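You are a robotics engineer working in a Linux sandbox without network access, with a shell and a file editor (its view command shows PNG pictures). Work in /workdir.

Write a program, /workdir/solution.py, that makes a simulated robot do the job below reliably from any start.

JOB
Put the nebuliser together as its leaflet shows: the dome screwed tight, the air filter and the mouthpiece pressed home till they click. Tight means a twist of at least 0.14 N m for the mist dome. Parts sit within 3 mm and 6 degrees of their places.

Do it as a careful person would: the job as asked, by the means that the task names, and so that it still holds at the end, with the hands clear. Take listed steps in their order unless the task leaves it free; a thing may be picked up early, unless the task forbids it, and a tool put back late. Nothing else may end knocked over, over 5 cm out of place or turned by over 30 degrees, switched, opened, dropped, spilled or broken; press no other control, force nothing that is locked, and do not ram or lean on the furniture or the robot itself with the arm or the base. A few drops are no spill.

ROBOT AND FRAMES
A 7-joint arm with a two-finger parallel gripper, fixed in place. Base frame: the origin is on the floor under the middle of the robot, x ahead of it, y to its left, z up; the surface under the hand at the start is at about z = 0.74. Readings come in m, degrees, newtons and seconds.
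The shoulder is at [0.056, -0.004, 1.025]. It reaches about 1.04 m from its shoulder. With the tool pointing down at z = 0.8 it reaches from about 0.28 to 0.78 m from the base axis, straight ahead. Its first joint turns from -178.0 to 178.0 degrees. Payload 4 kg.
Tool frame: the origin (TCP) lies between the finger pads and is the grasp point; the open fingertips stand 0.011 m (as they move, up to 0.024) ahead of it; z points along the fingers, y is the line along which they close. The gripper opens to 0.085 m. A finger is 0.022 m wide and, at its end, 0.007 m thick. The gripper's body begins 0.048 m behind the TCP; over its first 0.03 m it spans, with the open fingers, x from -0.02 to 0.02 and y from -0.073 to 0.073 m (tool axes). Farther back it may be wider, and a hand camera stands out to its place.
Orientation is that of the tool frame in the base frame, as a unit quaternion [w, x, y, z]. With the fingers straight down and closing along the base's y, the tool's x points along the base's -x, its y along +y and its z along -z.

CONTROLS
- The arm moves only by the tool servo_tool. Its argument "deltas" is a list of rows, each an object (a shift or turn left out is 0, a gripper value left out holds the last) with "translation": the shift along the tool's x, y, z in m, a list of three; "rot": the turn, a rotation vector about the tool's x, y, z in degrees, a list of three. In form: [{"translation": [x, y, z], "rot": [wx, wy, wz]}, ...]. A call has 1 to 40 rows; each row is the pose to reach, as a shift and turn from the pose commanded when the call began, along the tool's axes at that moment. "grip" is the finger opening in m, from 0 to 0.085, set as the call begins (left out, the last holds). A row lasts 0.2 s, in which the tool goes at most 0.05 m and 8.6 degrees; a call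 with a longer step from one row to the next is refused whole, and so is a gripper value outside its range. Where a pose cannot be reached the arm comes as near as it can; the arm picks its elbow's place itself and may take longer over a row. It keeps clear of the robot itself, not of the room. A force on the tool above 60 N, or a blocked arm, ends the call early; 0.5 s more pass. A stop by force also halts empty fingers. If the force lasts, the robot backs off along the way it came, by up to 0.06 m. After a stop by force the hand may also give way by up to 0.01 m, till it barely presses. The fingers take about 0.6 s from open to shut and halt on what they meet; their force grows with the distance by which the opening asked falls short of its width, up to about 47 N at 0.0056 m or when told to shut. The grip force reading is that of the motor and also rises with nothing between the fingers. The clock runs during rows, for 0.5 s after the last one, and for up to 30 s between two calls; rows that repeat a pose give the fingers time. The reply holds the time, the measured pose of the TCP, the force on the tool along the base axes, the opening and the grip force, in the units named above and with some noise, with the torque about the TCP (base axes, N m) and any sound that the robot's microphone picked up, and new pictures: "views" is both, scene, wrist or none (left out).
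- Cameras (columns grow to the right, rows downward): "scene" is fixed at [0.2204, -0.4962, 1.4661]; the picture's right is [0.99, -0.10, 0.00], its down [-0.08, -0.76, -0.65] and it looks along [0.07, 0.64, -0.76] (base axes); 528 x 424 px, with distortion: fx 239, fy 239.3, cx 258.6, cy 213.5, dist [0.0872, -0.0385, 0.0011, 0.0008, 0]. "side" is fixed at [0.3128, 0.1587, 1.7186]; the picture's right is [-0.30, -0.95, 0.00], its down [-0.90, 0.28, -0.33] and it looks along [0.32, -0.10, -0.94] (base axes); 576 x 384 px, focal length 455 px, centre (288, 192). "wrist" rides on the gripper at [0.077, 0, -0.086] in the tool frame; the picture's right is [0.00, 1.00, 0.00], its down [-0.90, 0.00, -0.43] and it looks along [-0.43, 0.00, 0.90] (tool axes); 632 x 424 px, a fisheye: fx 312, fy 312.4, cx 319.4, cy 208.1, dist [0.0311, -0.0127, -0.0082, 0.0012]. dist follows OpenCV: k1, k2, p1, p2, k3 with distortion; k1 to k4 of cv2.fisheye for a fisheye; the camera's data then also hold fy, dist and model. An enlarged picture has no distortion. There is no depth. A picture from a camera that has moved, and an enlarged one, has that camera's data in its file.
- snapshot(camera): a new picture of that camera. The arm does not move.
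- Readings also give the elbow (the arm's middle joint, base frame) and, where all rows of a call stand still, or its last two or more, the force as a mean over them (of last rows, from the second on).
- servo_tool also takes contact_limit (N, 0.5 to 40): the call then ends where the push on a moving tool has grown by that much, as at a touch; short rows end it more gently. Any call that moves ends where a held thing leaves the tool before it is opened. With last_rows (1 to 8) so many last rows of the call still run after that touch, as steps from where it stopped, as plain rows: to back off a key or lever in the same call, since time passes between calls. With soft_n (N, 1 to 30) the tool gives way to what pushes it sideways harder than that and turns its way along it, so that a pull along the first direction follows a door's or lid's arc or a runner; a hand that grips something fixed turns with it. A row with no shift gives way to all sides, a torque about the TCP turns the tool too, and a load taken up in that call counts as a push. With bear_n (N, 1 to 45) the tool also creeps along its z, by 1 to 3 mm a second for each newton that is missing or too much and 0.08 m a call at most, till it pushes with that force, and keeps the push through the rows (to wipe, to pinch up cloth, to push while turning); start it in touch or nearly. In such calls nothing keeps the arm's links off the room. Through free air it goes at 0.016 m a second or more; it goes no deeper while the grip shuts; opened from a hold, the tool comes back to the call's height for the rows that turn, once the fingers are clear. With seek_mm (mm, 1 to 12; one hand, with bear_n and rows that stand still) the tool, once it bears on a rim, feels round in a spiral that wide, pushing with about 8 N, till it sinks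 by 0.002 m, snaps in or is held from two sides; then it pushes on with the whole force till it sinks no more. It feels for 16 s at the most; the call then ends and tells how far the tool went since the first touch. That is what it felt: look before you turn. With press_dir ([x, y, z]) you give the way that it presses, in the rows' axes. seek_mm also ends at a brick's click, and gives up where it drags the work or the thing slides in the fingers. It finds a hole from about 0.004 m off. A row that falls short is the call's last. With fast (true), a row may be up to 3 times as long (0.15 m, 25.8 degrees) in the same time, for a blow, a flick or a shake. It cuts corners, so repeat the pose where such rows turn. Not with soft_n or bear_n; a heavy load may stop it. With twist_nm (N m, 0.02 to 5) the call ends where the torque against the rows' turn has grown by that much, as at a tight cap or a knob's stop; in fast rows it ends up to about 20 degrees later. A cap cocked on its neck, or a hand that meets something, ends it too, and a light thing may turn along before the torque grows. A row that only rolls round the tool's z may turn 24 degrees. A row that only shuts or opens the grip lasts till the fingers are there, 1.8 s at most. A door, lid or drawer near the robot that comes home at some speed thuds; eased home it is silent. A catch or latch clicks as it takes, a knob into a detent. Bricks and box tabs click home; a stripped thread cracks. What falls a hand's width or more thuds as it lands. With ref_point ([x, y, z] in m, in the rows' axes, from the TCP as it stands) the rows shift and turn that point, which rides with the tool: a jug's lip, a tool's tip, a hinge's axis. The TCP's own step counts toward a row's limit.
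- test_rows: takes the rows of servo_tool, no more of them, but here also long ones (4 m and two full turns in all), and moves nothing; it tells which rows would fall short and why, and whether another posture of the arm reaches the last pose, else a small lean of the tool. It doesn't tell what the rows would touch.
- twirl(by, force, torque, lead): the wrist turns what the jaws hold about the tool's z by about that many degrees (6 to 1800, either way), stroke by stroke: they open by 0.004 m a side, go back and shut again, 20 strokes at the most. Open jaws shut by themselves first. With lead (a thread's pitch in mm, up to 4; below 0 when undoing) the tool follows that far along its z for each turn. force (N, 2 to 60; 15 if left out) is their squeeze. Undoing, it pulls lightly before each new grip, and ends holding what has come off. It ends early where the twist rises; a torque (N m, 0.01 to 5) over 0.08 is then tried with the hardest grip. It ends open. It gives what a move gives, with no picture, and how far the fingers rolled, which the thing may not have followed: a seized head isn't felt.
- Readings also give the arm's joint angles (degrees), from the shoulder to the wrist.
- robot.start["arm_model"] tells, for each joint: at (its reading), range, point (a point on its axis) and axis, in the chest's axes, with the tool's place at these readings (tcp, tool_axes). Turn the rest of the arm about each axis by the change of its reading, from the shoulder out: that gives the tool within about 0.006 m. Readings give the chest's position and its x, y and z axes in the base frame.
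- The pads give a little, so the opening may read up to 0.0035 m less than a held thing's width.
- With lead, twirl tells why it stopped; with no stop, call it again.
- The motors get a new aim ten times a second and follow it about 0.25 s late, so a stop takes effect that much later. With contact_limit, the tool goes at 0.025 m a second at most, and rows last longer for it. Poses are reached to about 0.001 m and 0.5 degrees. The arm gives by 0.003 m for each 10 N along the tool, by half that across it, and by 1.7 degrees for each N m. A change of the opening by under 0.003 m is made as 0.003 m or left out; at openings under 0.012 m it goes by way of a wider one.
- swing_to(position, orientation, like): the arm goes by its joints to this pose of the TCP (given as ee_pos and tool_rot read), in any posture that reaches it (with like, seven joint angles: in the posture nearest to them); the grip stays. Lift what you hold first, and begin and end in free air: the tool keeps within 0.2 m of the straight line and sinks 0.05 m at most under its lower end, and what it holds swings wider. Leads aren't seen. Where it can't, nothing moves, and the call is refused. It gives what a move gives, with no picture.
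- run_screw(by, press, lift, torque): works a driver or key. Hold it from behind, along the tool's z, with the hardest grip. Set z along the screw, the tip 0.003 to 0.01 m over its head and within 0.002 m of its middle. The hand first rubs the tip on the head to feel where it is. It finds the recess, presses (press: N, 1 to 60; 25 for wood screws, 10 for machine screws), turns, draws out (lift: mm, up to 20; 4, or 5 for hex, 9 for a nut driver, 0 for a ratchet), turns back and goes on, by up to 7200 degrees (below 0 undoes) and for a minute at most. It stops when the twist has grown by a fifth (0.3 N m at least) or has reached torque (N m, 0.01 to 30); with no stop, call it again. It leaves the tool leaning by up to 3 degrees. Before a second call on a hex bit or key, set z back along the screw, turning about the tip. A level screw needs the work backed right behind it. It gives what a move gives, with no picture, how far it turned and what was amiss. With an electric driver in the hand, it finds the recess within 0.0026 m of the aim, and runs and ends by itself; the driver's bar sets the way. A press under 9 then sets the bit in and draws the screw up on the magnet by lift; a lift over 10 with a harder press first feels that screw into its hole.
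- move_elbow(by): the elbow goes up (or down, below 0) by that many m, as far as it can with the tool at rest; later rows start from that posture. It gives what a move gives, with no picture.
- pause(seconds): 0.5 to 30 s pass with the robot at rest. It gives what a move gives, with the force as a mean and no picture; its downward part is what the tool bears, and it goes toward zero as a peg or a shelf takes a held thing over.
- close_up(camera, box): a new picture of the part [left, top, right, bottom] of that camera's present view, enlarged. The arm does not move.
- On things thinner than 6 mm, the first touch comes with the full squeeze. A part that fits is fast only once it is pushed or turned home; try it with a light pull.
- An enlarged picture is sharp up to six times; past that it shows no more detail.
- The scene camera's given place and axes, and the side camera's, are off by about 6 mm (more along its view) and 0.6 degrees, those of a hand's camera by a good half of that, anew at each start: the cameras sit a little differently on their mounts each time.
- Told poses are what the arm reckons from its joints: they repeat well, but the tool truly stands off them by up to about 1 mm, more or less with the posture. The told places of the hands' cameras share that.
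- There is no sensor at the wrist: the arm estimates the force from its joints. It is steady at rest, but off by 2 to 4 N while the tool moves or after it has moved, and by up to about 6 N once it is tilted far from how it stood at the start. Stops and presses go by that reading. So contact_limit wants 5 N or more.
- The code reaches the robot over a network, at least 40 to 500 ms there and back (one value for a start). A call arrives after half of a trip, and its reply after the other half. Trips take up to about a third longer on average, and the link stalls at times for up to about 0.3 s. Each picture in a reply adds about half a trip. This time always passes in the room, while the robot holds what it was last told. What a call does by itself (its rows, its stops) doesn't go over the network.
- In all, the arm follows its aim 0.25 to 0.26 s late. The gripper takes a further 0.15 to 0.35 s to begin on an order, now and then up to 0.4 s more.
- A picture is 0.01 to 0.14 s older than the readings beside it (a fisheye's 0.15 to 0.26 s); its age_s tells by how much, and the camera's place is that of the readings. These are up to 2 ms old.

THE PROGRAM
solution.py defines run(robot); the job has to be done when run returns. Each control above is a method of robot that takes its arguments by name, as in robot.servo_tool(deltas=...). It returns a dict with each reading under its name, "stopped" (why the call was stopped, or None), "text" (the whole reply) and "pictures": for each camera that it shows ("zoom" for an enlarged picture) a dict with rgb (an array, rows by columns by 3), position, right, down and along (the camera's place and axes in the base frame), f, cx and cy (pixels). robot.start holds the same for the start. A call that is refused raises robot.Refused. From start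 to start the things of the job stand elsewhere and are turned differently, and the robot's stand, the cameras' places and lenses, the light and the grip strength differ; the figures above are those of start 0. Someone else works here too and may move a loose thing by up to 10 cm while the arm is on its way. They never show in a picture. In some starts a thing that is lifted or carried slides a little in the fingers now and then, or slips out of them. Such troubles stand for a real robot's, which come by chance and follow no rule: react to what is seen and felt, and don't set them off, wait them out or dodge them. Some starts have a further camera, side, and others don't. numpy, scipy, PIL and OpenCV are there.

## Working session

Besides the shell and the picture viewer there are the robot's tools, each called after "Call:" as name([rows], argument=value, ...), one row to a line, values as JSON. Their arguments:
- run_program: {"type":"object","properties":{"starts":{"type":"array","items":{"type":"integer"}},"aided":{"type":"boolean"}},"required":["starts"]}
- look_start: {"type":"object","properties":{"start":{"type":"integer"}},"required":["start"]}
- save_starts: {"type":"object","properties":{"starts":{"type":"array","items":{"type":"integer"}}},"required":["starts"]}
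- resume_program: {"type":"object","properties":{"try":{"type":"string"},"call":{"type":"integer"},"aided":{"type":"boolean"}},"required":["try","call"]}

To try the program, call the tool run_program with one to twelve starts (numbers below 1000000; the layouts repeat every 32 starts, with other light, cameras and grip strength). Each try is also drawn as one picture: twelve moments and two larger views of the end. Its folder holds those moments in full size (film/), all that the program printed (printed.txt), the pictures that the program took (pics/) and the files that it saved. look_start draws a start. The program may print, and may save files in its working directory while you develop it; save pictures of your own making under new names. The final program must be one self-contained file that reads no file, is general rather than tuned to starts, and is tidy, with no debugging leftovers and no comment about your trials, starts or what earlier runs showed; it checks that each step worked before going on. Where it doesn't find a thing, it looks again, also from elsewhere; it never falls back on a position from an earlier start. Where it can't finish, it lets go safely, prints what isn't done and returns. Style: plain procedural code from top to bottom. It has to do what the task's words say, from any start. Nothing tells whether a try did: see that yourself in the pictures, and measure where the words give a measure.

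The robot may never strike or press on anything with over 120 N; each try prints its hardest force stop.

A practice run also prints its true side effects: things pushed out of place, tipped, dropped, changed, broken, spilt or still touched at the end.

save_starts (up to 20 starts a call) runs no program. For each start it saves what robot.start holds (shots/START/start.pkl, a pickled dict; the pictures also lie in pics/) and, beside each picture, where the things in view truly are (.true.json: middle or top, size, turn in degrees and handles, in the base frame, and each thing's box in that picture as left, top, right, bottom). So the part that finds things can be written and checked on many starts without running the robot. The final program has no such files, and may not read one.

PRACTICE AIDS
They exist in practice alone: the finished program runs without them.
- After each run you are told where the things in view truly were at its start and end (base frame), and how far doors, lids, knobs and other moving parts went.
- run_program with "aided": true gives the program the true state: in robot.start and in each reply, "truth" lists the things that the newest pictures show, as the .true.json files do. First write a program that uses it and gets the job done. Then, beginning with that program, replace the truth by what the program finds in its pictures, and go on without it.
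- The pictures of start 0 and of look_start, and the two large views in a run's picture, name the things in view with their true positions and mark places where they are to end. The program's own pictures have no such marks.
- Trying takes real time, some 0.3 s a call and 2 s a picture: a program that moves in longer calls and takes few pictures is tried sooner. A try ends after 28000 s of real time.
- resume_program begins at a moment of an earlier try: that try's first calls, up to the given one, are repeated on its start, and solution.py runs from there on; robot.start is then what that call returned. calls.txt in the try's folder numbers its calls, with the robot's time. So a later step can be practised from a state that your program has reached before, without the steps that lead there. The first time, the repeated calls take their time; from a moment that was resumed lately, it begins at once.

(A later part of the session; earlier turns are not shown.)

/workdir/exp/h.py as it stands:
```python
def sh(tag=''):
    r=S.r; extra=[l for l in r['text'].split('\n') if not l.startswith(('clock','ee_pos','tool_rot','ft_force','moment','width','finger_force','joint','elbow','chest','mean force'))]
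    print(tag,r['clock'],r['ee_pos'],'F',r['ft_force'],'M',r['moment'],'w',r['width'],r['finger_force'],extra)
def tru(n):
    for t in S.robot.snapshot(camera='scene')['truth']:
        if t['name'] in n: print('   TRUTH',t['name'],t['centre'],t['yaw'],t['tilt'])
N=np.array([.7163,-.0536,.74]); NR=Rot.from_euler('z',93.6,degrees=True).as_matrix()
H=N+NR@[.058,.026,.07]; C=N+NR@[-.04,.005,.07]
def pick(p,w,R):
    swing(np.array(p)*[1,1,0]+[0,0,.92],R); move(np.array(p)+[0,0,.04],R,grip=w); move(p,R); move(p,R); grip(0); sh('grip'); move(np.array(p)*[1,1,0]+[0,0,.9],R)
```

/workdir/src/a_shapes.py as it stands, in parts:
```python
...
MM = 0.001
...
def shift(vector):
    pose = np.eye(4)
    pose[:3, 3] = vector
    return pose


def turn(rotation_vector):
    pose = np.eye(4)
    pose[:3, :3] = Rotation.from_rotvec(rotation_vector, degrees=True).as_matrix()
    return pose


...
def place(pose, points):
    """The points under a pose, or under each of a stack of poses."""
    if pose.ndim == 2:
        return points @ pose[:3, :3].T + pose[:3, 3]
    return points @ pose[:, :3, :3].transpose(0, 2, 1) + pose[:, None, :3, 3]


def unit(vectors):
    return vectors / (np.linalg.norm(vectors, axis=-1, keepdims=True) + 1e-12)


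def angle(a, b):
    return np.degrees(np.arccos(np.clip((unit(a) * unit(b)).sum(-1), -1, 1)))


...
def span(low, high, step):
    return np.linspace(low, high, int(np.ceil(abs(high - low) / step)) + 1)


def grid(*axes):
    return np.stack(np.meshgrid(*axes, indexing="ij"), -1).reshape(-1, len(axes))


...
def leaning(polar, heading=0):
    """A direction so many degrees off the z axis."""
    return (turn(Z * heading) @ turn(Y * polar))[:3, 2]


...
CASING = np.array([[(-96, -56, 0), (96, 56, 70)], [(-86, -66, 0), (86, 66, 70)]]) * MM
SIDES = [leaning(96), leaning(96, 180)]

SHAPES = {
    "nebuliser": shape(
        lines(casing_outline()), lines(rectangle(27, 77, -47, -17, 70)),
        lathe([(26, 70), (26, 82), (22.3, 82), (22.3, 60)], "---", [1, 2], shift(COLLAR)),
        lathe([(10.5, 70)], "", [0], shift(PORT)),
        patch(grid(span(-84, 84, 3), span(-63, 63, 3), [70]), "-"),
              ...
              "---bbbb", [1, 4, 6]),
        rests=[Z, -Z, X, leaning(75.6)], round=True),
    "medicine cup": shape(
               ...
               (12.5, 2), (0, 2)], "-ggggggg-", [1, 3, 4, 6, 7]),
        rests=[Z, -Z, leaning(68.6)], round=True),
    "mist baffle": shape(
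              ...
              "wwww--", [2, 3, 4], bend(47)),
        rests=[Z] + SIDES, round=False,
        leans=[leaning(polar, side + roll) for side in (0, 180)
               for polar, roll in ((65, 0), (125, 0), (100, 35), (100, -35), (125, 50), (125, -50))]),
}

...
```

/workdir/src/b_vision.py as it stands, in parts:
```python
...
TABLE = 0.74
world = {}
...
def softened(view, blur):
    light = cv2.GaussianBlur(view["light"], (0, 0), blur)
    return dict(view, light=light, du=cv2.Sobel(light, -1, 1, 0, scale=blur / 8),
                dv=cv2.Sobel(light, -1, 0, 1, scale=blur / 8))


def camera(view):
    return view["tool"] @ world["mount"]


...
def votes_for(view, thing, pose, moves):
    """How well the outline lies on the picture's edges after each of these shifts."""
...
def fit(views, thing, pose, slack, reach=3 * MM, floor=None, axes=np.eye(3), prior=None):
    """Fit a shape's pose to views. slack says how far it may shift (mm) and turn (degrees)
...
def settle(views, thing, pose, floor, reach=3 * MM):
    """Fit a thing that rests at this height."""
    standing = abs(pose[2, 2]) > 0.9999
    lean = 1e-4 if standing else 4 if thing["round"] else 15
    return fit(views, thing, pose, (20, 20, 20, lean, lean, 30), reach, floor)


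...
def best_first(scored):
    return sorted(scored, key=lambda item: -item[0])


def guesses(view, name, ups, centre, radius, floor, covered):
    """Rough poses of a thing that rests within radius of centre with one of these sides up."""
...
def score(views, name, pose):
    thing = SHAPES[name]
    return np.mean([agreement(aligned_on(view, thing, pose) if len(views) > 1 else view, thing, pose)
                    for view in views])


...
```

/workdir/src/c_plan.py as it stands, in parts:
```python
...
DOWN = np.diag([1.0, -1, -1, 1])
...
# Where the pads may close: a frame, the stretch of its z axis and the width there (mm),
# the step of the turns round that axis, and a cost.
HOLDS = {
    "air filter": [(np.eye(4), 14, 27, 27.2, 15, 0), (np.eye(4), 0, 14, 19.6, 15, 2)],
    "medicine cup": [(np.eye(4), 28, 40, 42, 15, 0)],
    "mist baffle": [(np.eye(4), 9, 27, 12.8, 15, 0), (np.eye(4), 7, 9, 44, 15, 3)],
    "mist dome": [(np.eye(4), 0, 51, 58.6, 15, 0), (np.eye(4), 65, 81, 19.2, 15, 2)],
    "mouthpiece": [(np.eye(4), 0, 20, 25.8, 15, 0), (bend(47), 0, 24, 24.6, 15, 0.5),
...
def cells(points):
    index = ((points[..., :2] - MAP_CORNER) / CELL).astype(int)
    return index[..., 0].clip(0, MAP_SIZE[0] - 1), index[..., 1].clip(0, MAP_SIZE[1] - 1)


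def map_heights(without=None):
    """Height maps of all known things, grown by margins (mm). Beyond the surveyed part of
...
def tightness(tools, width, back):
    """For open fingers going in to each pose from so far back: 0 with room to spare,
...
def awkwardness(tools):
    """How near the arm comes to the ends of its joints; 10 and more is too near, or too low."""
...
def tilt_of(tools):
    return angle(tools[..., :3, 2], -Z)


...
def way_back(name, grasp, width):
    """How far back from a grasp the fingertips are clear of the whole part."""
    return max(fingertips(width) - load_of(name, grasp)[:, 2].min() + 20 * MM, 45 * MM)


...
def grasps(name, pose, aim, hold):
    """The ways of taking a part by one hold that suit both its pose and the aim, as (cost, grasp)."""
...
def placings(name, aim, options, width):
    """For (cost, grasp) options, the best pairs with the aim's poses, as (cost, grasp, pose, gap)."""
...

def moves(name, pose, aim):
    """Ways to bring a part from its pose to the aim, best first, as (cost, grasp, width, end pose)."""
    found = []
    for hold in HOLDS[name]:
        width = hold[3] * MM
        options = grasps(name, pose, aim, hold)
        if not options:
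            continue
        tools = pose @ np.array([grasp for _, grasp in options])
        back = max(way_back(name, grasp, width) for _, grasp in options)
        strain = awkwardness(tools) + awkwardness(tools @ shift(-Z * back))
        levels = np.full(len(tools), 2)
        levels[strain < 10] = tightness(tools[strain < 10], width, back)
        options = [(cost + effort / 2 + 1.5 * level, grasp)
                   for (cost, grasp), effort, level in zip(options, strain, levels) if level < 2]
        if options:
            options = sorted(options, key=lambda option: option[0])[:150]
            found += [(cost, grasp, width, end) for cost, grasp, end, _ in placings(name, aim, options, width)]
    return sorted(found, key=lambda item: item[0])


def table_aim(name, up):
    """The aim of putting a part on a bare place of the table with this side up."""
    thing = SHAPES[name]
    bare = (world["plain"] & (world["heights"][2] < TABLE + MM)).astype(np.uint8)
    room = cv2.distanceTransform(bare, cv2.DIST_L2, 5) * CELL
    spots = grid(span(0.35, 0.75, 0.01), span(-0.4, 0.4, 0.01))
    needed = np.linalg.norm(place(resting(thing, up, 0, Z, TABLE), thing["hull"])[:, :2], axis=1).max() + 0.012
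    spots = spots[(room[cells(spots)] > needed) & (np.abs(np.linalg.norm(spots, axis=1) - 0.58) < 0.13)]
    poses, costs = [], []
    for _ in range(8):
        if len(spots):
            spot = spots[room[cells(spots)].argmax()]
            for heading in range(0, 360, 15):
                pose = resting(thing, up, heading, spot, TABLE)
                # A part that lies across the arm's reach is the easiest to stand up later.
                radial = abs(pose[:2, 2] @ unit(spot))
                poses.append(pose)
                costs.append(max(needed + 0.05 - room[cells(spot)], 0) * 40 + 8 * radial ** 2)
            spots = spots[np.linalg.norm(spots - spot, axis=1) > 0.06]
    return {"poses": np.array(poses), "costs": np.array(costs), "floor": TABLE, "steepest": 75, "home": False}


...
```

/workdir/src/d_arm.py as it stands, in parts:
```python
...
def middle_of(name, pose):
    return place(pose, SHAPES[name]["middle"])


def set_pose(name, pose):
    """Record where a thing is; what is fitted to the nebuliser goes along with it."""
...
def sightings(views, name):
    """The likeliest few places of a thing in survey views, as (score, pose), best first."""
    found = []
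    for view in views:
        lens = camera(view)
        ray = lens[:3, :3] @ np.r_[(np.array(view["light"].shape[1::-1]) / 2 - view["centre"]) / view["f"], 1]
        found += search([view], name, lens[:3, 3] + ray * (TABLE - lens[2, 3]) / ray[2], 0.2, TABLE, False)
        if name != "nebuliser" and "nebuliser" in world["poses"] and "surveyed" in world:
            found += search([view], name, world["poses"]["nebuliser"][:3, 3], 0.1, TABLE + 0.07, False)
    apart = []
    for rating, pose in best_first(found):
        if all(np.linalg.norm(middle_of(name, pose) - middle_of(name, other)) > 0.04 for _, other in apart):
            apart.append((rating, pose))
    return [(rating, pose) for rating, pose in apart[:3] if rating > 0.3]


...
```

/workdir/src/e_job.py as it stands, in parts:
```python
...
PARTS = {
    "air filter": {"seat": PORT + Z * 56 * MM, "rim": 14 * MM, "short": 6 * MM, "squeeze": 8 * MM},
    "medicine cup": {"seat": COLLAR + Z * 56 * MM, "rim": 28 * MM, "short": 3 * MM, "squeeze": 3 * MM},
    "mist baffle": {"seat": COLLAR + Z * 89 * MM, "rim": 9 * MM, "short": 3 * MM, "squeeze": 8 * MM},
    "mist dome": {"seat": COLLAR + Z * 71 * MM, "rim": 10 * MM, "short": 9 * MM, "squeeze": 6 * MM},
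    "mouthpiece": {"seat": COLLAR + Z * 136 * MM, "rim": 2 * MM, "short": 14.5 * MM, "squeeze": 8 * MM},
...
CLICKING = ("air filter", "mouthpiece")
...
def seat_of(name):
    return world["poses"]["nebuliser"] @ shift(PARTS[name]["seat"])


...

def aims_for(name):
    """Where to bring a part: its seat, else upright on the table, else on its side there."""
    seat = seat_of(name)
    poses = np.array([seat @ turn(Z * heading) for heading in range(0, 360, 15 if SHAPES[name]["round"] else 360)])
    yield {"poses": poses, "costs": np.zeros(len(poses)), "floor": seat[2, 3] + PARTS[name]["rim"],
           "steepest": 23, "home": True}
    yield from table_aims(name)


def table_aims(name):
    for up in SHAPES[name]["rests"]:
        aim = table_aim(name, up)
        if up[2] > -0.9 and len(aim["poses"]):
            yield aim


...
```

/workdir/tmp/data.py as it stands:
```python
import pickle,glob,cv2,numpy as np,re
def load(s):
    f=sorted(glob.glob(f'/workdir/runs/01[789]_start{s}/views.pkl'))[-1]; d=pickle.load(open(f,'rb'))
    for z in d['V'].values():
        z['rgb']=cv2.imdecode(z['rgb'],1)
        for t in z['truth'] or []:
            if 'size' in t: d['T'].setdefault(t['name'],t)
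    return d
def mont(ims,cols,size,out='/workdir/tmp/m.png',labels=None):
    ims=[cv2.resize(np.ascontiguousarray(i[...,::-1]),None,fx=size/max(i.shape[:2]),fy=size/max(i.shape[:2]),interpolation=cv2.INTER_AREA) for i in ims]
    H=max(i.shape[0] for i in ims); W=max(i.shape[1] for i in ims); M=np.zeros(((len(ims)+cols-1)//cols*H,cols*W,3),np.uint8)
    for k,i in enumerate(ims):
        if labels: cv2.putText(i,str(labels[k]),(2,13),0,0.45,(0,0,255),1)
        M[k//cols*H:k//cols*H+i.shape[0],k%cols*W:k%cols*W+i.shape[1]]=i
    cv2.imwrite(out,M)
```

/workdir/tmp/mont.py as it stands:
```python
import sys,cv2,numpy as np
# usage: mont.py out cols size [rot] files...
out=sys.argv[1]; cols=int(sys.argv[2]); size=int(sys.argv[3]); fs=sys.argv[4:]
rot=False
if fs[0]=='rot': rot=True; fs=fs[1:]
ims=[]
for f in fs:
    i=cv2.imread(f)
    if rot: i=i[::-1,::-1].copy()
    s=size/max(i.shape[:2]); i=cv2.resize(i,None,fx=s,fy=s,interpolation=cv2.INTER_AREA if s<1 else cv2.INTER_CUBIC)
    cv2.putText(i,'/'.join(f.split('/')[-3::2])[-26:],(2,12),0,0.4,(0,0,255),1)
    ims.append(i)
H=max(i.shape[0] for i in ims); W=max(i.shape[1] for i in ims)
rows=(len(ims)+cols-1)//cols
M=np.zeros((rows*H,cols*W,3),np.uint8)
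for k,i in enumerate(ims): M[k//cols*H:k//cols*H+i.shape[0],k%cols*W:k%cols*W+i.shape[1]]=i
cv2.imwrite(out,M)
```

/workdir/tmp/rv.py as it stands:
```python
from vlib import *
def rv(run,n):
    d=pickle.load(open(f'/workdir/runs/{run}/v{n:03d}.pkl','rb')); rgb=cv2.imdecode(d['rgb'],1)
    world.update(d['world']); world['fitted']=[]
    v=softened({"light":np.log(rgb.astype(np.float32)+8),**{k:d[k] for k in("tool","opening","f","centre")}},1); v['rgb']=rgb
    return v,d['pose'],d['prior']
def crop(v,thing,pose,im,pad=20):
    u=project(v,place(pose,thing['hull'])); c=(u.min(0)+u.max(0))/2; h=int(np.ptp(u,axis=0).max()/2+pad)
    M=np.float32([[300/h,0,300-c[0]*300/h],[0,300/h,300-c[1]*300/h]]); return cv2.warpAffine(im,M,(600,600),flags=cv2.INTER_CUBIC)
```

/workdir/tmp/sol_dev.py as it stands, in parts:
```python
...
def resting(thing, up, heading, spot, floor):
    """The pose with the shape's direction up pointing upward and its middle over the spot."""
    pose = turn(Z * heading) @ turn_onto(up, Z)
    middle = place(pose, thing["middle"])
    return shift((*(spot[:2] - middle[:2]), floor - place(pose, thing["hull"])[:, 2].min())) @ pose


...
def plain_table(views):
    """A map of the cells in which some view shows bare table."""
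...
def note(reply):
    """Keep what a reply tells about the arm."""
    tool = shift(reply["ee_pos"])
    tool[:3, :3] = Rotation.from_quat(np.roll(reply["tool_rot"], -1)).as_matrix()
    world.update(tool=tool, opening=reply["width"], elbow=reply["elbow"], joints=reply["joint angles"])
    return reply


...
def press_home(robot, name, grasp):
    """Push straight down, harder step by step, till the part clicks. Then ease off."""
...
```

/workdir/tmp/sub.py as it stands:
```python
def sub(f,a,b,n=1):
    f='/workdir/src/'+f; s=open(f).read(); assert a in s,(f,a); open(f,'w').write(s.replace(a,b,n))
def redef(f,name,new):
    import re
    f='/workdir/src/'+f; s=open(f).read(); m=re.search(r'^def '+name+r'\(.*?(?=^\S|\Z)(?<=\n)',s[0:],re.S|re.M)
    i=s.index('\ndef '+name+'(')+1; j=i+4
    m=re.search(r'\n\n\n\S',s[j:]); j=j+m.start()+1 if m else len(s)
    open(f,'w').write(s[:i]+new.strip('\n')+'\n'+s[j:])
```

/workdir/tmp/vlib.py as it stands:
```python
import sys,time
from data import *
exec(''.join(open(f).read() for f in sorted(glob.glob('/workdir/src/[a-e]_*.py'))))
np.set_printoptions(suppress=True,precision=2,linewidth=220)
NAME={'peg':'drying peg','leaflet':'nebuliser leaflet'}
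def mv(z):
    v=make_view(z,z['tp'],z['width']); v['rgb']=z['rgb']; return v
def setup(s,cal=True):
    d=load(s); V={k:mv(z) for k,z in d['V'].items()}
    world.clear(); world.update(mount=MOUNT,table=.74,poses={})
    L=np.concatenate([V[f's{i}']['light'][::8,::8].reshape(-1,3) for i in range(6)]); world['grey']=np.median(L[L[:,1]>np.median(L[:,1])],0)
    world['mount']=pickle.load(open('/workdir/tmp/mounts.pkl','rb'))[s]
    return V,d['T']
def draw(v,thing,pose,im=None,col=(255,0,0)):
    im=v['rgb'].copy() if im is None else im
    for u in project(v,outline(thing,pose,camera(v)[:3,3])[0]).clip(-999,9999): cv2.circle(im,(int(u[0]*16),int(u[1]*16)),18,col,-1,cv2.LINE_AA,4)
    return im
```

```bash
cd /workdir; sed -n 52,60p runs/025_start7/calls.txt | cut -c1-160; grep -n "snap" runs/025_start9/printed.txt | cut -c1-160;  grep -n "snap" runs/025_start4/printed.txt | cut -c1-160; grep -h "choose_move (" runs/025_start{1,3,4,5,6,8,12}/printed.txt | grep -c 0.0258; for s in 1 3 4 5 6 8 12; do grep -h "choose_move (" runs/025_start$s/printed.txt | tail -1 | cut -c1-120; done; cat mk.sh; sed -n 1,40p devlib.py
```

```text
52 127.4 s servo_tool
53 127.6 s close_up
54 129.9 s servo_tool
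55 132.1 s servo_tool
56 133.8 s servo_tool
57 136.0 s servo_tool
58 136.2 s test_rows
59 138.4 s servo_tool
60 138.6 s close_up
49:      ! 69 servo_tool [0.6117, 0.0696, 0.8367] F [-13.1, -1.5, 35.2] w 0.0268 q [15, 42, 14, 88, -13, 46, 11] None ['heard: snap']
266:      ! 315 servo_tool [0.6109, -0.0345, 0.9126] F [-1.7, -2.1, 30.1] w 0.0224 q [11, 37, 24, 82, -16, 60, -9] None ['heard: snap']
116:      ! 133 servo_tool [0.5561, 0.0544, 0.8351] F [-7.8, 0.1, 22.7] w 0.0268 q [31, 40, 36, 100, -28, 44, -12] None ['heard: snap']
446:      ! 521 servo_tool [0.595, -0.0438, 0.9234] F [-1.2, 0.5, 19.6] w 0.0228 q [11, 32, 27, 89, -20, 54, 23] None ['heard: snap']
9
  < choose_move (<[  0.  -13.5  55.8] z[-0.0, 0.03, -1.0] x[0.0, 1.0, 0.03]>,0.0246,0.0080) 1s
  < choose_move (<[  0.  -12.6  55.8] z[-0.0, -0.05, -1.0] x[0.0, 1.0, -0.05]>,0.0246,0.0080) 1s
  < choose_move (<[  0.  -11.8  55.7] z[-0.0, -0.14, -0.99] x[-0.0, -0.99, 0.14]>,0.0246,0.0080) 1s
  < choose_move (<[  0.  -13.5  55.8] z[-0.0, 0.03, -1.0] x[-0.0, -1.0, -0.03]>,0.0246,0.0080) 1s
  < choose_move (<[  0.  -14.1  54.2] z[-0.0, 0.12, -0.99] x[0.0, 0.99, 0.12]>,0.0246,0.0080) 1s
  < choose_move (<[  0.  -13.4  54.3] z[-0.0, 0.03, -1.0] x[-0.0, -1.0, -0.03]>,0.0246,0.0080) 1s
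  < choose_move (<[  0.  -11.3  54.1] z[-0.0, -0.22, -0.97] x[-0.0, -0.97, 0.22]>,0.0246,0.0080) 1s
#!/bin/bash
cat devlib.py exp/h.py "$1" > solution.py
import numpy as np, cv2, pickle
from scipy.spatial.transform import Rotation as Rot
DOWN=np.array([[-1,0,0],[0,1,0],[0,0,-1.]])
CAM=np.array([0.077,0,-0.086])
class S: pass
def quat(R):
    x,y,z,w=Rot.from_matrix(R).as_quat(); return [float(w),float(x),float(y),float(z)]
def note(r):
    S.last=r
    if 'ee_pos' in r:
        S.p=np.array(r['ee_pos']); w,x,y,z=r['tool_rot']; S.R=Rot.from_quat([x,y,z,w]).as_matrix(); S.r=r
    return r
def init(robot):
    S.robot=robot; note(robot.start); S.n=0
def ori(yaw,tilt=0):
    return Rot.from_euler('z',yaw,degrees=True).as_matrix()@Rot.from_euler('y',-tilt,degrees=True).as_matrix()@DOWN
def rows(p,R,step=0.04,turn=8):
    t=S.R.T@(np.array(p)-S.p); w=Rot.from_matrix(S.R.T@R).as_rotvec(degrees=True)
    n=int(max(1,np.ceil(np.linalg.norm(t)/step),np.ceil(np.linalg.norm(w)/turn)))
    return [{'translation':[float(v) for v in t*(i+1)/n],'rot':[float(v) for v in w*(i+1)/n]} for i in range(n)]
def move(p,R=None,step=0.04,turn=8,**k):
    R=S.R if R is None else R
    rs=rows(p,R,step,turn)
    while len(rs)>40:
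        note(S.robot.servo_tool(deltas=rs[:40],**k)); rs=rows(p,R,step,turn)
    return note(S.robot.servo_tool(deltas=rs,**k))
def swing(p,R,**k):
    return note(S.robot.swing_to(position=[float(v) for v in p],orientation=quat(R),**k))
def grip(w,n=1):
    return note(S.robot.servo_tool(deltas=[{}]*n,grip=w))
def proj(p,P):
    d=np.array(P)-p['position']; v=np.array([d@p['right'],d@p['down'],d@p['along']])
    r=np.hypot(v[0],v[1]); th=np.arctan2(r,v[2]); k=p['dist']
    td=th*(1+k[0]*th**2+k[1]*th**4+k[2]*th**6+k[3]*th**8)
    return p['cx']+p['f']*td*v[0]/r, p['cy']+p['fy']*td*v[1]/r
def wristcam():
    p0=S.robot.start['pictures']['wrist'] if 'wrist' in S.robot.start.get('pictures',{}) else dict(f=312,fy=312.4,cx=319.4,cy=208.1,dist=[0.0311,-0.0127,-0.0082,0.0012])
    return dict(p0,position=S.p+S.R@CAM,right=S.R[:,1],down=S.R@[-0.9023,0,-0.4311],along=S.R@[-0.4311,0,0.9023])
def zoom(P,rad,name=None):
    c=wristcam(); x,y=proj(c,P); h=max(30,rad/np.linalg.norm(np.array(P)-c['position'])*c['f'])
```

```bash
cd /workdir/tmp; export OMP_NUM_THREADS=1; python - <<'E'
from sub import *
# ---- shapes: resting sides, general leans
sub('a_shapes.py','''        rests=[Z] + SIDES, round=False,
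        leans=[leaning(polar, side + roll) for side in (0, 180)
               for polar, roll in ((65, 0), (125, 0), (100, 35), (100, -35), (125, 50), (125, -50))]),
''','''        rests=[Z, leaning(96), leaning(96, 180)], round=False),
''')
sub('a_shapes.py','''SIDES = [leaning(96), leaning(96, 180)]
''','')
# ---- vision
redef('b_vision.py','search','''
def search(views, name, centre, radius, floor):
    """Look for a thing at rest on a floor within radius of centre. Gives (score, pose), best first."""
    thing = SHAPES[name]
    covered = [other for other in ("leaflet", "nebuliser") if other in world["poses"] and other != name]
    found = []
    for view in views:
        for pose in guesses(view, name, thing["rests"], centre, radius, floor, covered if floor == TABLE else []):
            pose = settle(views, thing, pose, floor, 4 * MM)
            found.append((score(views, name, pose), pose))
    found = best_first(found)
    poses = [settle(views, thing, pose, floor) for _, pose in found[:3]]
    return best_first(found + [(score(views, name, pose), pose) for pose in poses])


def search_askew(views, name, centre, top):
    """Look near centre for a part that leans any way, at any height up to top."""
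    thing = SHAPES[name]
    ups = [leaning(polar, heading) for polar in range(0, 181, 15 if thing["round"] else 30)
           for heading in ([0] if thing["round"] else span(0, 360, 30 / (np.sin(np.radians(polar)) + 0.01))[1:])]
    found = []
    for view, other in zip(views, views[::-1]):
        eye, soft = camera(view)[:3, 3], softened(other, 2)
        for floor in TABLE + np.arange(0, top - TABLE + 0.015, 0.03):
            spot = eye + (centre - eye) * (floor + thing["middle"][2] - eye[2]) / (centre[2] - eye[2])
            for pose in guesses(view, name, ups, spot, 0.04, floor, []):
                depths = np.outer(span(-20, 20, 1) * MM, unit(place(pose, thing["middle"]) - eye))
                pose = shift(depths[votes_for(soft, thing, pose, depths).argmax()]) @ pose
                pose = fit(views, thing, pose, (10, 10, 10, 15, 15, 15), 4 * MM)
                found.append((score(views, name, pose), pose))
    poses = [fit(views, thing, pose, (10, 10, 10, 15, 15, 15)) for _, pose in best_first(found)[:4]]
    return best_first([(score(views, name, pose), pose) for pose in poses])
''')
sub('d_arm.py','0.2, TABLE, False)','0.2, TABLE)')
sub('d_arm.py','0.1, TABLE + 0.07, False)','0.1, TABLE + 0.07)')
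E
cat > t21.py <<'E'
from rv import *
ims=[]
for run,ns,name in (('025_start0',(82,83),'mouthpiece'),('025_start11',(48,49),'mouthpiece'),('025_start9',(46,47),'mouthpiece'),('025_start12',(13,14),'medicine cup'),('025_start10',(40,41),'air filter'),('025_start0',(8,9),'air filter')):
    vs=[rv(run,n)[0] for n in ns]; p=rv(run,ns[1])[1]; c=middle_of(name,p); map_heights(name)
    top=world['heights'][26][cells(c)]
    t=time.time(); r=search_askew(vs,name,c,top); print(run,name,round(float(top),3),[round(x,2) for x,_ in r],r[0][1][:3,3]*1000,r[0][1][:3,2],f'{time.time()-t:.0f}s',flush=True)
    for k,v in enumerate(vs): f=f'/tmp/a{len(ims):02d}.png'; cv2.imwrite(f,draw(v,SHAPES[name],r[0][1])[...,::-1]); ims.append(f)
E
python t21.py; cd ..; python tmp/mont.py tmp/m.png 4 400 /tmp/a0?.png /tmp/a1[01].png
```

```text
025_start0 mouthpiece 0.74 [np.float64(0.8), np.float64(0.79), np.float64(0.79), np.float64(0.79)] [575.7  171.02 757.28] [-0.98  0.03 -0.21] 11s
025_start11 mouthpiece 0.893 [np.float64(0.88), np.float64(0.88), np.float64(0.87), np.float64(0.62)] [610.37   2.02 877.42] [0.03 0.05 1.  ] 59s
025_start9 mouthpiece 0.893 [np.float64(0.93), np.float64(0.93), np.float64(0.93), np.float64(0.93)] [593.97 -27.55 877.5 ] [0.02 0.01 1.  ] 64s
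025_start12 medicine cup 0.822 [np.float64(0.9), np.float64(0.9), np.float64(0.89), np.float64(0.89)] [ 653.67 -292.22  796.45] [0. 0. 1.] 15s
025_start10 air filter 0.78 [np.float64(0.91), np.float64(0.91), np.float64(0.91), np.float64(0.9)] [541.68 169.72 768.89] [-0. -0. -1.] 7s
025_start0 air filter 0.74 [np.float64(0.0), np.float64(0.0), np.float64(0.0), np.float64(0.0)] [605.61 129.51 773.87] [ 0.01  0.   -1.  ] 3s
```

View /workdir/tmp/m.png

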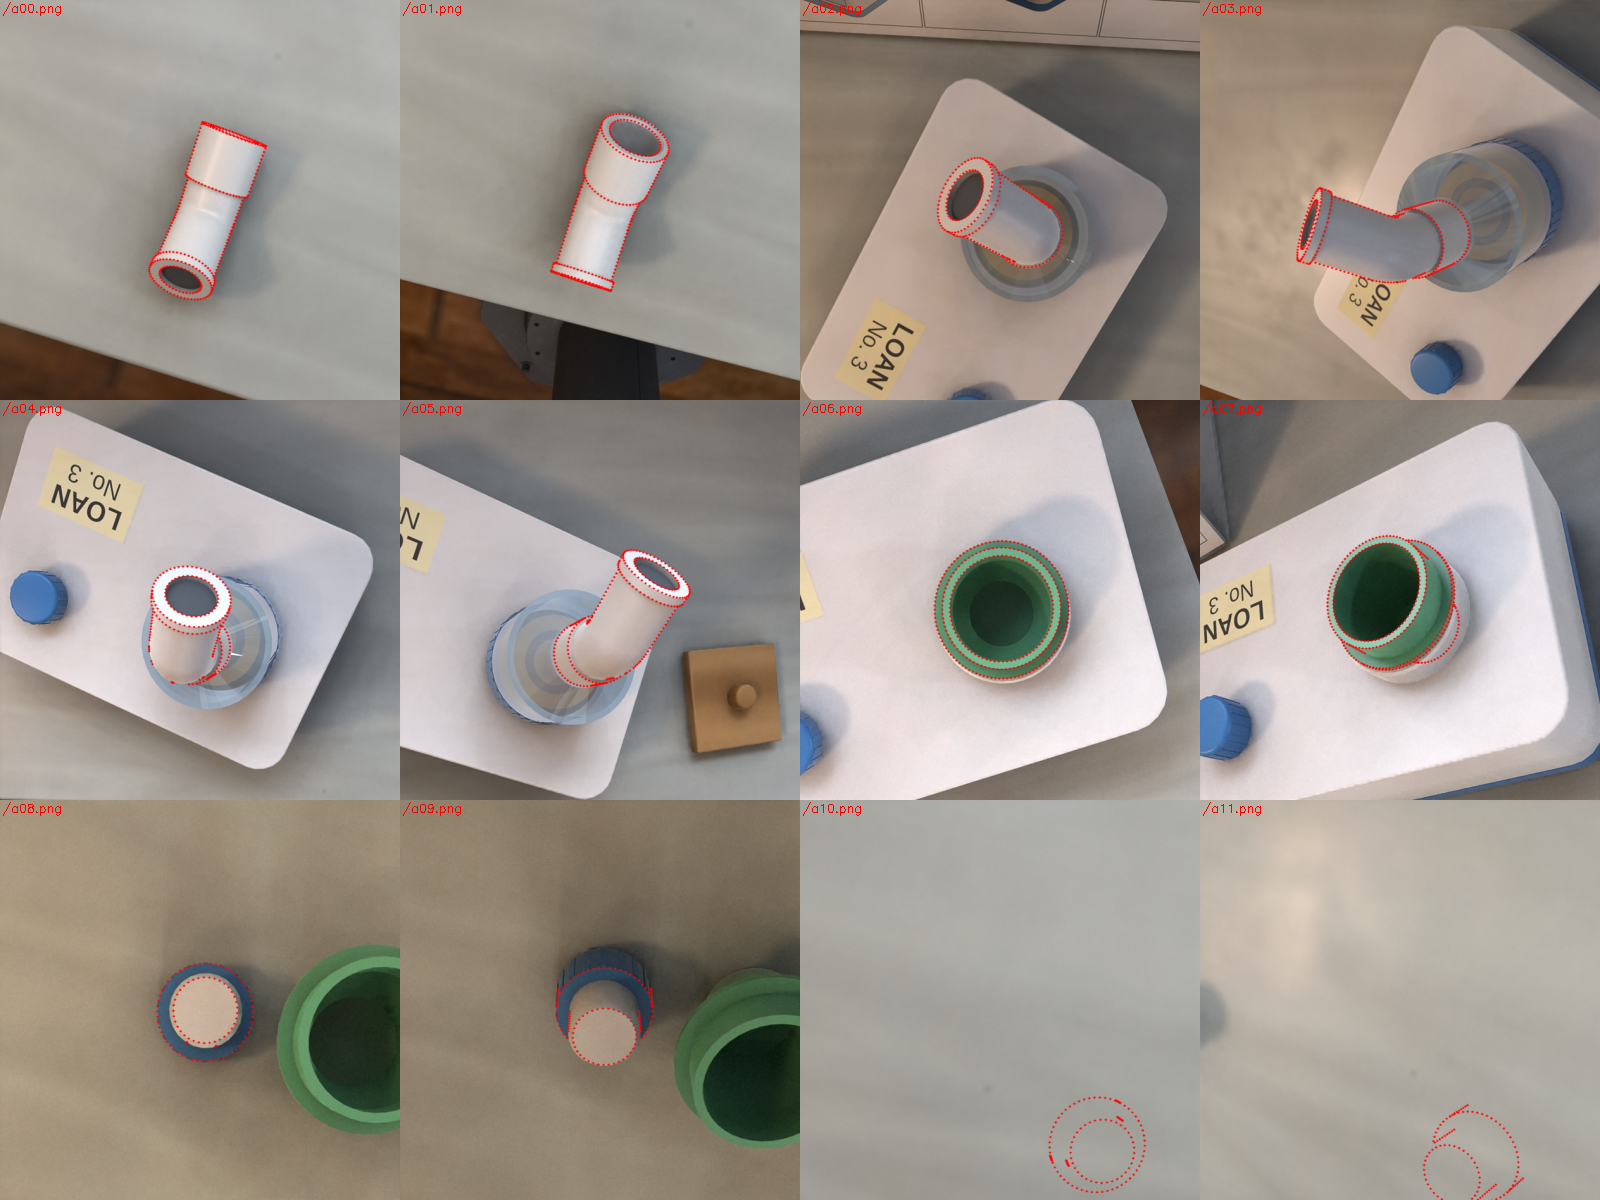

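```bash
cd /workdir/tmp; export OMP_NUM_THREADS=1; python - <<'E'
from sub import *
# ---- planner
redef('c_plan.py','moves','''
def moves(name, pose, aim):
    """Ways to bring a part from its pose to the aim, best first, as (cost, pose, grasp, width, end pose).
    A round part that stands can be laid down toward any side."""
    laid_down = SHAPES[name]["round"] and abs(pose[2, 2]) > 0.95 > abs(aim["poses"][0, 2, 2])
    found = []
    for pose in [pose @ turn(Z * spin) for spin in range(0, 360, 20 if laid_down else 360)]:
        for hold in aim["holds"]:
            width = hold[3] * MM
            options = grasps(name, pose, aim, hold)
            if not options:
                continue
            tools = pose @ np.array([grasp for _, grasp in options])
            back = max(way_back(name, grasp, width) for _, grasp in options)
            strain = awkwardness(tools) + awkwardness(tools @ shift(-Z * back))
            levels = np.full(len(tools), 2)
            levels[strain < 10] = tightness(tools[strain < 10], width, back)
            options = [(cost + effort / 2 + 1.5 * level, grasp)
                       for (cost, grasp), effort, level in zip(options, strain, levels) if level < 2]
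            if options:
                options = sorted(options, key=lambda option: option[0])[:150]
                found += [(cost, pose, grasp, width, end)
                          for cost, grasp, end, _ in placings(name, aim, options, width)]
    return sorted(found, key=lambda item: item[0])
''')
sub('c_plan.py','''    found = []
    for spin, lean in grid(range(0, 360, spin_step), range(-180, 180, 5)):
        centred = middle @ turn(Z * spin) @ turn(Y * lean) @ DOWN
        ends = np.array([pose, aim["poses"][0]]) @ centred
        tilts = tilt_of(ends)
        if tilts[0] > 70 or tilts[1] > aim["steepest"] or abs(ends[0, 2, 1]) > 0.5 or awkwardness(ends[0]) > 10:
            continue
''','''    spins = np.array([middle @ turn(Z * spin) for spin in range(0, 360, spin_step)])
    found = []
    for lean, centred in [(lean, centred) for lean in range(-180, 180, 5) for centred in spins @ turn(Y * lean) @ DOWN]:
        ends = np.array([pose, aim["poses"][0]]) @ centred
        tilts = tilt_of(ends)
        if tilts[0] > 70 or tilts[1] > aim["steepest"] or abs(ends[0, 2, 1]) > 0.5 or awkwardness(ends[0]) > 10:
            continue
''')
sub('c_plan.py','''    return {"poses": np.array(poses), "costs": np.array(costs), "floor": TABLE, "steepest": 75, "home": False}''',
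'''    return {"poses": np.array(poses), "costs": np.array(costs), "holds": HOLDS[name], "floor": TABLE,
            "steepest": 75, "home": False}''')
redef('e_job.py','aims_for','''
def aims_for(name):
    """Where to bring a part: its seat, else upright on the table, else some other way up there."""
    seat = seat_of(name)
    poses = np.array([seat @ turn(Z * heading) for heading in range(0, 360, 15 if SHAPES[name]["round"] else 360)])
    yield {"poses": poses, "costs": np.zeros(len(poses)), "holds": HOLDS[name][:1 if name in CLICKING else None],
           "floor": seat[2, 3] + PARTS[name]["rim"], "steepest": 23, "home": True}
    yield from table_aims(name)
''')
sub('e_job.py','''        if up[2] > -0.9 and len(aim["poses"]):''','''        if len(aim["poses"]):''')
sub('a_shapes.py','rests=[Z, -Z, X, leaning(75.6)]','rests=[Z, X, leaning(75.6), -Z]')
sub('a_shapes.py','rests=[Z, -Z, leaning(68.6)]','rests=[Z, leaning(68.6), -Z]')
sub('c_plan.py','''# the step of the turns round that axis, and a cost.''','''# the step of the turns round that axis, and a cost. Only a part's first hold bears a press.''')
E
cat > t9.py <<'E'
from vlib import *
cv2.setNumThreads(1)
for s in map(int,sys.argv[1:]):
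    V,T=setup(s); world['poses']=pickle.load(open(f'poses{s}.pkl','rb')); world['plain']=plain_table([V[f's{i}'] for i in range(6)]); world['fitted']=[]
    b=world['poses']['mist baffle']; world['poses']['mist baffle']=resting(SHAPES['mist baffle'],Z,0,np.array(T['mist baffle']['centre']),TABLE)
    line=f'{s:2d}'; t0=time.time()
    for name in PARTS:
        set_pose(name,world['poses'][name]); line+=f' |{name[-3:]}'
        for k in range(4):
            map_heights(name); pose=world['poses'][name]
            for n,aim in enumerate(aims_for(name)):
                M=moves(name,pose,aim)
                if M: break
            if not M: line+=' NONE'; break
            c,pose,g,w,e=M[0]; lv=tightness((pose@g)[None],w,way_back(name,g,w))[0]
            if c>3.5 or name=='mouthpiece' or k>1: line+=f' {"HSLLL"[n]}{c:.1f}(w{w*1000:.0f} {tilt_of(pose@g):.0f}/{tilt_of(e@g):.0f}{"t"*lv})'
            set_pose(name,e)
            if aim['home']: break
        world['poses'][name]=seat_of(name)
    print(line,f'{time.time()-t0:.0f}s',flush=True)
E
(python t9.py $(seq 0 2 31) > o0.txt & python t9.py $(seq 1 2 31) > o1.txt; wait); sort -n o0.txt o1.txt
```

```text
 0 |ter |cup |fle |ome |ece S5.7(w25 35/67) H4.6(w26 15/15) 7s
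 1 |ter |cup |fle |ome H0.1(w59 0/0) |ece L7.7(w69 3/7t) S3.4(w26 36/60) H2.1(w26 5/5) 14s
 2 |ter |cup |fle |ome |ece S4.9(w26 30/65) H3.7(w26 20/20) 6s
 3 |ter |cup |fle |ome S9.7(w59 39/65t) |ece L1.9(w26 17/14) S4.6(w26 31/65) H3.5(w26 15/15) 10s
 4 |ter |cup |fle |ome H0.1(w59 0/0) |ece L1.1(w26 8/4) S3.6(w26 36/60) H2.9(w26 5/5) 12s
 5 |ter |cup |fle |ome H0.1(w59 0/0) |ece L1.0(w26 17/14) S3.9(w26 36/60) H2.1(w26 5/5) 12s
 6 |ter |cup |fle |ome H0.1(w59 5/5) |ece S5.2(w25 41/64) H2.6(w26 5/5) 7s
 7 |ter |cup |fle |ome S8.1(w59 36/70) |ece S4.6(w26 35/60) H2.1(w26 5/5) 6s
 8 |ter |cup |fle |ome H0.1(w59 0/0) |ece S4.5(w26 35/60) H2.4(w26 5/5) 10s
 9 |ter |cup |fle |ome S3.8(w59 34/60) |ece S7.2(w26 37/70t) H2.1(w26 0/0) 6s
10 |ter |cup |fle |ome S5.8(w19 20/70) |ece S3.9(w26 34/60) H2.4(w26 5/5) 8s
11 |ter |cup |fle |ome |ece L1.0(w26 4/1) S3.7(w26 36/60) H2.1(w26 5/5) 10s
12 |ter |cup |fle |ome |ece S5.3(w26 28/65) H2.3(w26 5/5) 7s
13 |ter |cup |fle |ome |ece L3.0(w26 6/1t) S4.0(w26 36/60) H3.5(w26 15/15) 9s
14 |ter |cup |fle |ome |ece S5.0(w26 35/60) H3.1(w26 0/0) 8s
15 |ter |cup |fle |ome |ece S4.4(w26 34/60) S1.0(w25 2/2) S1.0(w25 2/2) S1.0(w25 2/2) 14s
16 |ter |cup |fle |ome |ece S5.2(w25 38/64) H2.1(w26 5/5) 6s
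17 |ter |cup |fle |ome H0.1(w59 0/0) |ece S5.1(w26 28/65) H2.3(w26 5/5) 10s
18 |ter |cup S4.6(w42 40/40) |fle |ome S6.0(w19 21/70) |ece L2.7(w26 19/15) S7.5(w26 34/65t) H3.5(w26 20/20) 10s
19 |ter |cup |fle |ome S7.7(w19 36/70) |ece L6.9(w67 3/22) S3.5(w26 36/60) H2.7(w26 5/5) 10s
20 |ter |cup |fle |ome |ece L1.3(w26 8/6) S4.5(w26 31/65) H2.6(w26 5/5) 11s
21 |ter |cup |fle |ome |ece L0.7(w26 4/1) S3.7(w26 36/60) H2.4(w26 10/10) 8s
22 |ter |cup |fle |ome S4.2(w59 20/70) |ece L2.3(w26 9/20) L2.3(w26 14/14) S6.0(w26 34/65) H2.1(w26 0/0) 11s
23 |ter |cup |fle |ome |ece S5.2(w25 40/64) H2.4(w26 10/10) 6s
24 |ter |cup |fle |ome |ece S4.1(w26 29/65) S0.5(w25 3/3) S0.5(w25 3/3) S0.5(w25 3/3) 11s
25 |ter |cup |fle |ome H0.1(w59 5/5) |ece S5.3(w25 33/67) H2.2(w26 5/5) 8s
26 |ter |cup |fle |ome |ece L0.7(w26 3/1) S3.6(w26 36/60) H2.5(w26 0/0) 8s
27 |ter |cup |fle |ome |ece L1.3(w26 5/6) S3.5(w26 36/60) H6.2(w26 20/20t) 8s
28 |ter |cup |fle |ome S4.1(w59 34/60) |ece L3.8(w26 34/20) S4.3(w26 36/60) H3.1(w26 5/5) 7s
29 |ter |cup |fle |ome |ece L1.8(w26 4/1) S3.9(w26 36/60) H2.7(w26 10/10) 8s
30 |ter |cup |fle |ome |ece L0.9(w26 6/6) S3.4(w26 36/60) H2.1(w26 0/0) 8s
31 |ter |cup |fle |ome S4.4(w59 35/55t) |ece L1.3(w26 6/1) S3.5(w26 36/60) H2.1(w26 5/5) 9s
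```

```bash
cd /workdir/tmp; export OMP_NUM_THREADS=1; python - <<'E'
from sub import *
sub('c_plan.py','''                # A part that lies across the arm's reach is the easiest to stand up later.
                radial = abs(pose[:2, 2] @ unit(spot))
                poses.append(pose)
                costs.append(max(needed + 0.05 - room[cells(spot)], 0) * 40 + 8 * radial ** 2)
''','''                # The next grasp is easiest if a part lies across the arm's reach, or stands as on its seat.
                radial = abs(pose[:2, 2] @ unit(spot))
                turned = 0 if thing["round"] else pose[2, 2] * angle(pose[:3, 0], world["poses"]["nebuliser"][:3, 0])
                poses.append(pose)
                costs.append(max(needed + 0.05 - room[cells(spot)], 0) * 40 + 8 * radial ** 2 + max(turned, 0) / 90)
''')
E
(python t9.py 0 2 18 24 > o0.txt & python t9.py 3 13 15 27 > o1.txt; wait); sort -n o0.txt o1.txt
```

```text
 0 |ter |cup |fle |ome |ece S6.1(w25 35/67) H3.0(w26 20/20) 7s
 2 |ter |cup |fle |ome |ece S5.1(w26 30/65) H2.1(w26 0/0) 6s
 3 |ter |cup |fle |ome S9.7(w59 39/65t) |ece L1.9(w26 17/14) S5.3(w26 31/65) H4.2(w26 10/10) 8s
13 |ter |cup |fle |ome |ece L3.0(w26 6/1t) S4.8(w26 36/60) H2.2(w26 5/5) 11s
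15 |ter |cup |fle |ome |ece S5.4(w26 34/60) H2.3(w26 5/5) 6s
18 |ter |cup S4.6(w42 40/40) |fle |ome S6.0(w19 21/70) |ece L2.7(w26 19/15) S7.9(w26 34/65t) H2.4(w26 0/0) 10s
24 |ter |cup |fle |ome |ece S4.9(w26 29/65) H2.4(w26 0/0) 7s
27 |ter |cup |fle |ome |ece L1.3(w26 5/6) S4.2(w26 36/60) H3.1(w26 15/15) 7s
```

```bash
cd /workdir; cp solution.py tmp/sol_dev.py; cat > exp/s1.py <<'E'
def run(robot):
    note(robot.start)
    for k in range(2):
        r=note(robot.servo_tool(deltas=[{}]*3, bear_n=10, seek_mm=4, press_dir=(world["tool"][:3,:3].T@-Z).tolist()))
        print(r["text"]); print()
    print(robot.pause(seconds=.5)["text"])
    print(press_home(robot,"air filter",None), world["tool"][:3,3])
E
cat src/[a-e]_*.py exp/s1.py > solution.py
```

```text
(no output)
```

Call:
resume_program(try="025_start7", call=56)

```text
start 7: the program ran to its end; ended at 164 s after 7 calls; force stops 0; side effects: neb filter is still touched; picture: runs/026_start7/film.png
truly, at the start (base frame, m): nebuliser middle [0.565, -0.095, 0.781], turned 85.0 degrees; medicine cup middle [0.524, 0.313, 0.76], turned 166.0 degrees; mist baffle middle [0.677, 0.107, 0.754], turned 15.0 degrees; air filter middle [0.458, -0.197, 0.754], turned -72.0 degrees; mist dome middle [0.717, -0.021, 0.769], turned -30.0 degrees; mouthpiece middle [0.546, -0.394, 0.752], turned -101.0 degrees; drying peg middle [0.515, -0.28, 0.752], turned -90.0 degrees
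truly, at the end (base frame, m): nebuliser middle [0.563, -0.095, 0.781], turned 85.0 degrees; medicine cup middle [0.524, 0.313, 0.76], turned 166.0 degrees; mist baffle middle [0.677, 0.107, 0.754], turned 15.0 degrees; air filter middle [0.543, -0.035, 0.81], turned -62.0 degrees; mist dome middle [0.717, -0.021, 0.769], turned -30.0 degrees; mouthpiece middle [0.546, -0.394, 0.752], turned -101.0 degrees; drying peg middle [0.515, -0.28, 0.752], turned -90.0 degrees; nebuliser leaflet middle [0.916, -0.09, 0.873], turned -90.0 degrees; blue lead middle [0.647, 0.324, 0.743]; blue plug middle [0.753, 0.299, 0.746], turned -90.0 degrees; yellow plug middle [0.648, 0.391, 0.746], turned -90.0 degrees; blue plug middle [0.753, 0.351, 0.746], turned -90.0 degrees
clock: 139.3
ee_pos: [0.5418, -0.0345, 0.8378]
tool_rot: [0.004, 0.996, 0.09, 0.013]
ft_force: [0.1, -1.2, 1.3]
mean force: [-0.36, -1.56, 6.01]
moment: [0.18, 0.11, 0.09]
width: 0.0269
finger_force: 52.6
joint angles: [6.7, 36.6, 16.6, 98.2, -13.4, 45.7, 26.2]
elbow: [0.311, 0.024, 1.3619]
joints allow a turn about the tool's z of: [240.0, -210.0]
the tool went since the first touch: [-0.0024, -0.0003, -0.0121]
chest position: [0.0, -0.0001, 1.0245]
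chest axes: [[1.0, 0.0, 0.0], [0.0, 1.0, 0.0], [0.0, 0.0, 1.0]]
stopped in row 3: it sank and bears again, or is held from two sides; the commanded pose is now the measured one

clock: 156.7
ee_pos: [0.5411, -0.0353, 0.8374]
tool_rot: [-0.001, 0.996, 0.092, 0.016]
ft_force: [-2.2, 3.9, 6.5]
mean force: [-0.03, -1.5, 6.68]
moment: [0.26, -0.09, -0.05]
width: 0.0269
finger_force: 51.7
joint angles: [5.3, 36.3, 15.1, 98.4, -13.2, 45.2, 26.7]
elbow: [0.31, 0.017, 1.3632]
joints allow a turn about the tool's z of: [240.0, -210.0]
the tool went since the first touch: [-0.0007, -0.0007, -0.0002]
chest position: [-0.0002, -0.0, 1.0245]
chest axes: [[1.0, 0.0, 0.0002], [0.0, 1.0, -0.0001], [-0.0002, 0.0001, 1.0]]

clock: 157.9
ee_pos: [0.5411, -0.0354, 0.8374]
tool_rot: [0.0, 0.996, 0.092, 0.015]
ft_force: [-2.5, 3.9, 6.6]
mean force: [-2.21, 3.86, 6.5]
moment: [0.27, -0.13, -0.07]
width: 0.0269
finger_force: 52.2
joint angles: [5.3, 36.3, 15.1, 98.4, -13.2, 45.2, 26.7]
elbow: [0.31, 0.017, 1.3632]
chest position: [-0.0002, -0.0, 1.0245]
chest axes: [[1.0, 0.0, 0.0002], [0.0, 1.0, -0.0001], [-0.0002, 0.0001, 1.0]]
True [ 0.5411 -0.0347  0.8364]
```

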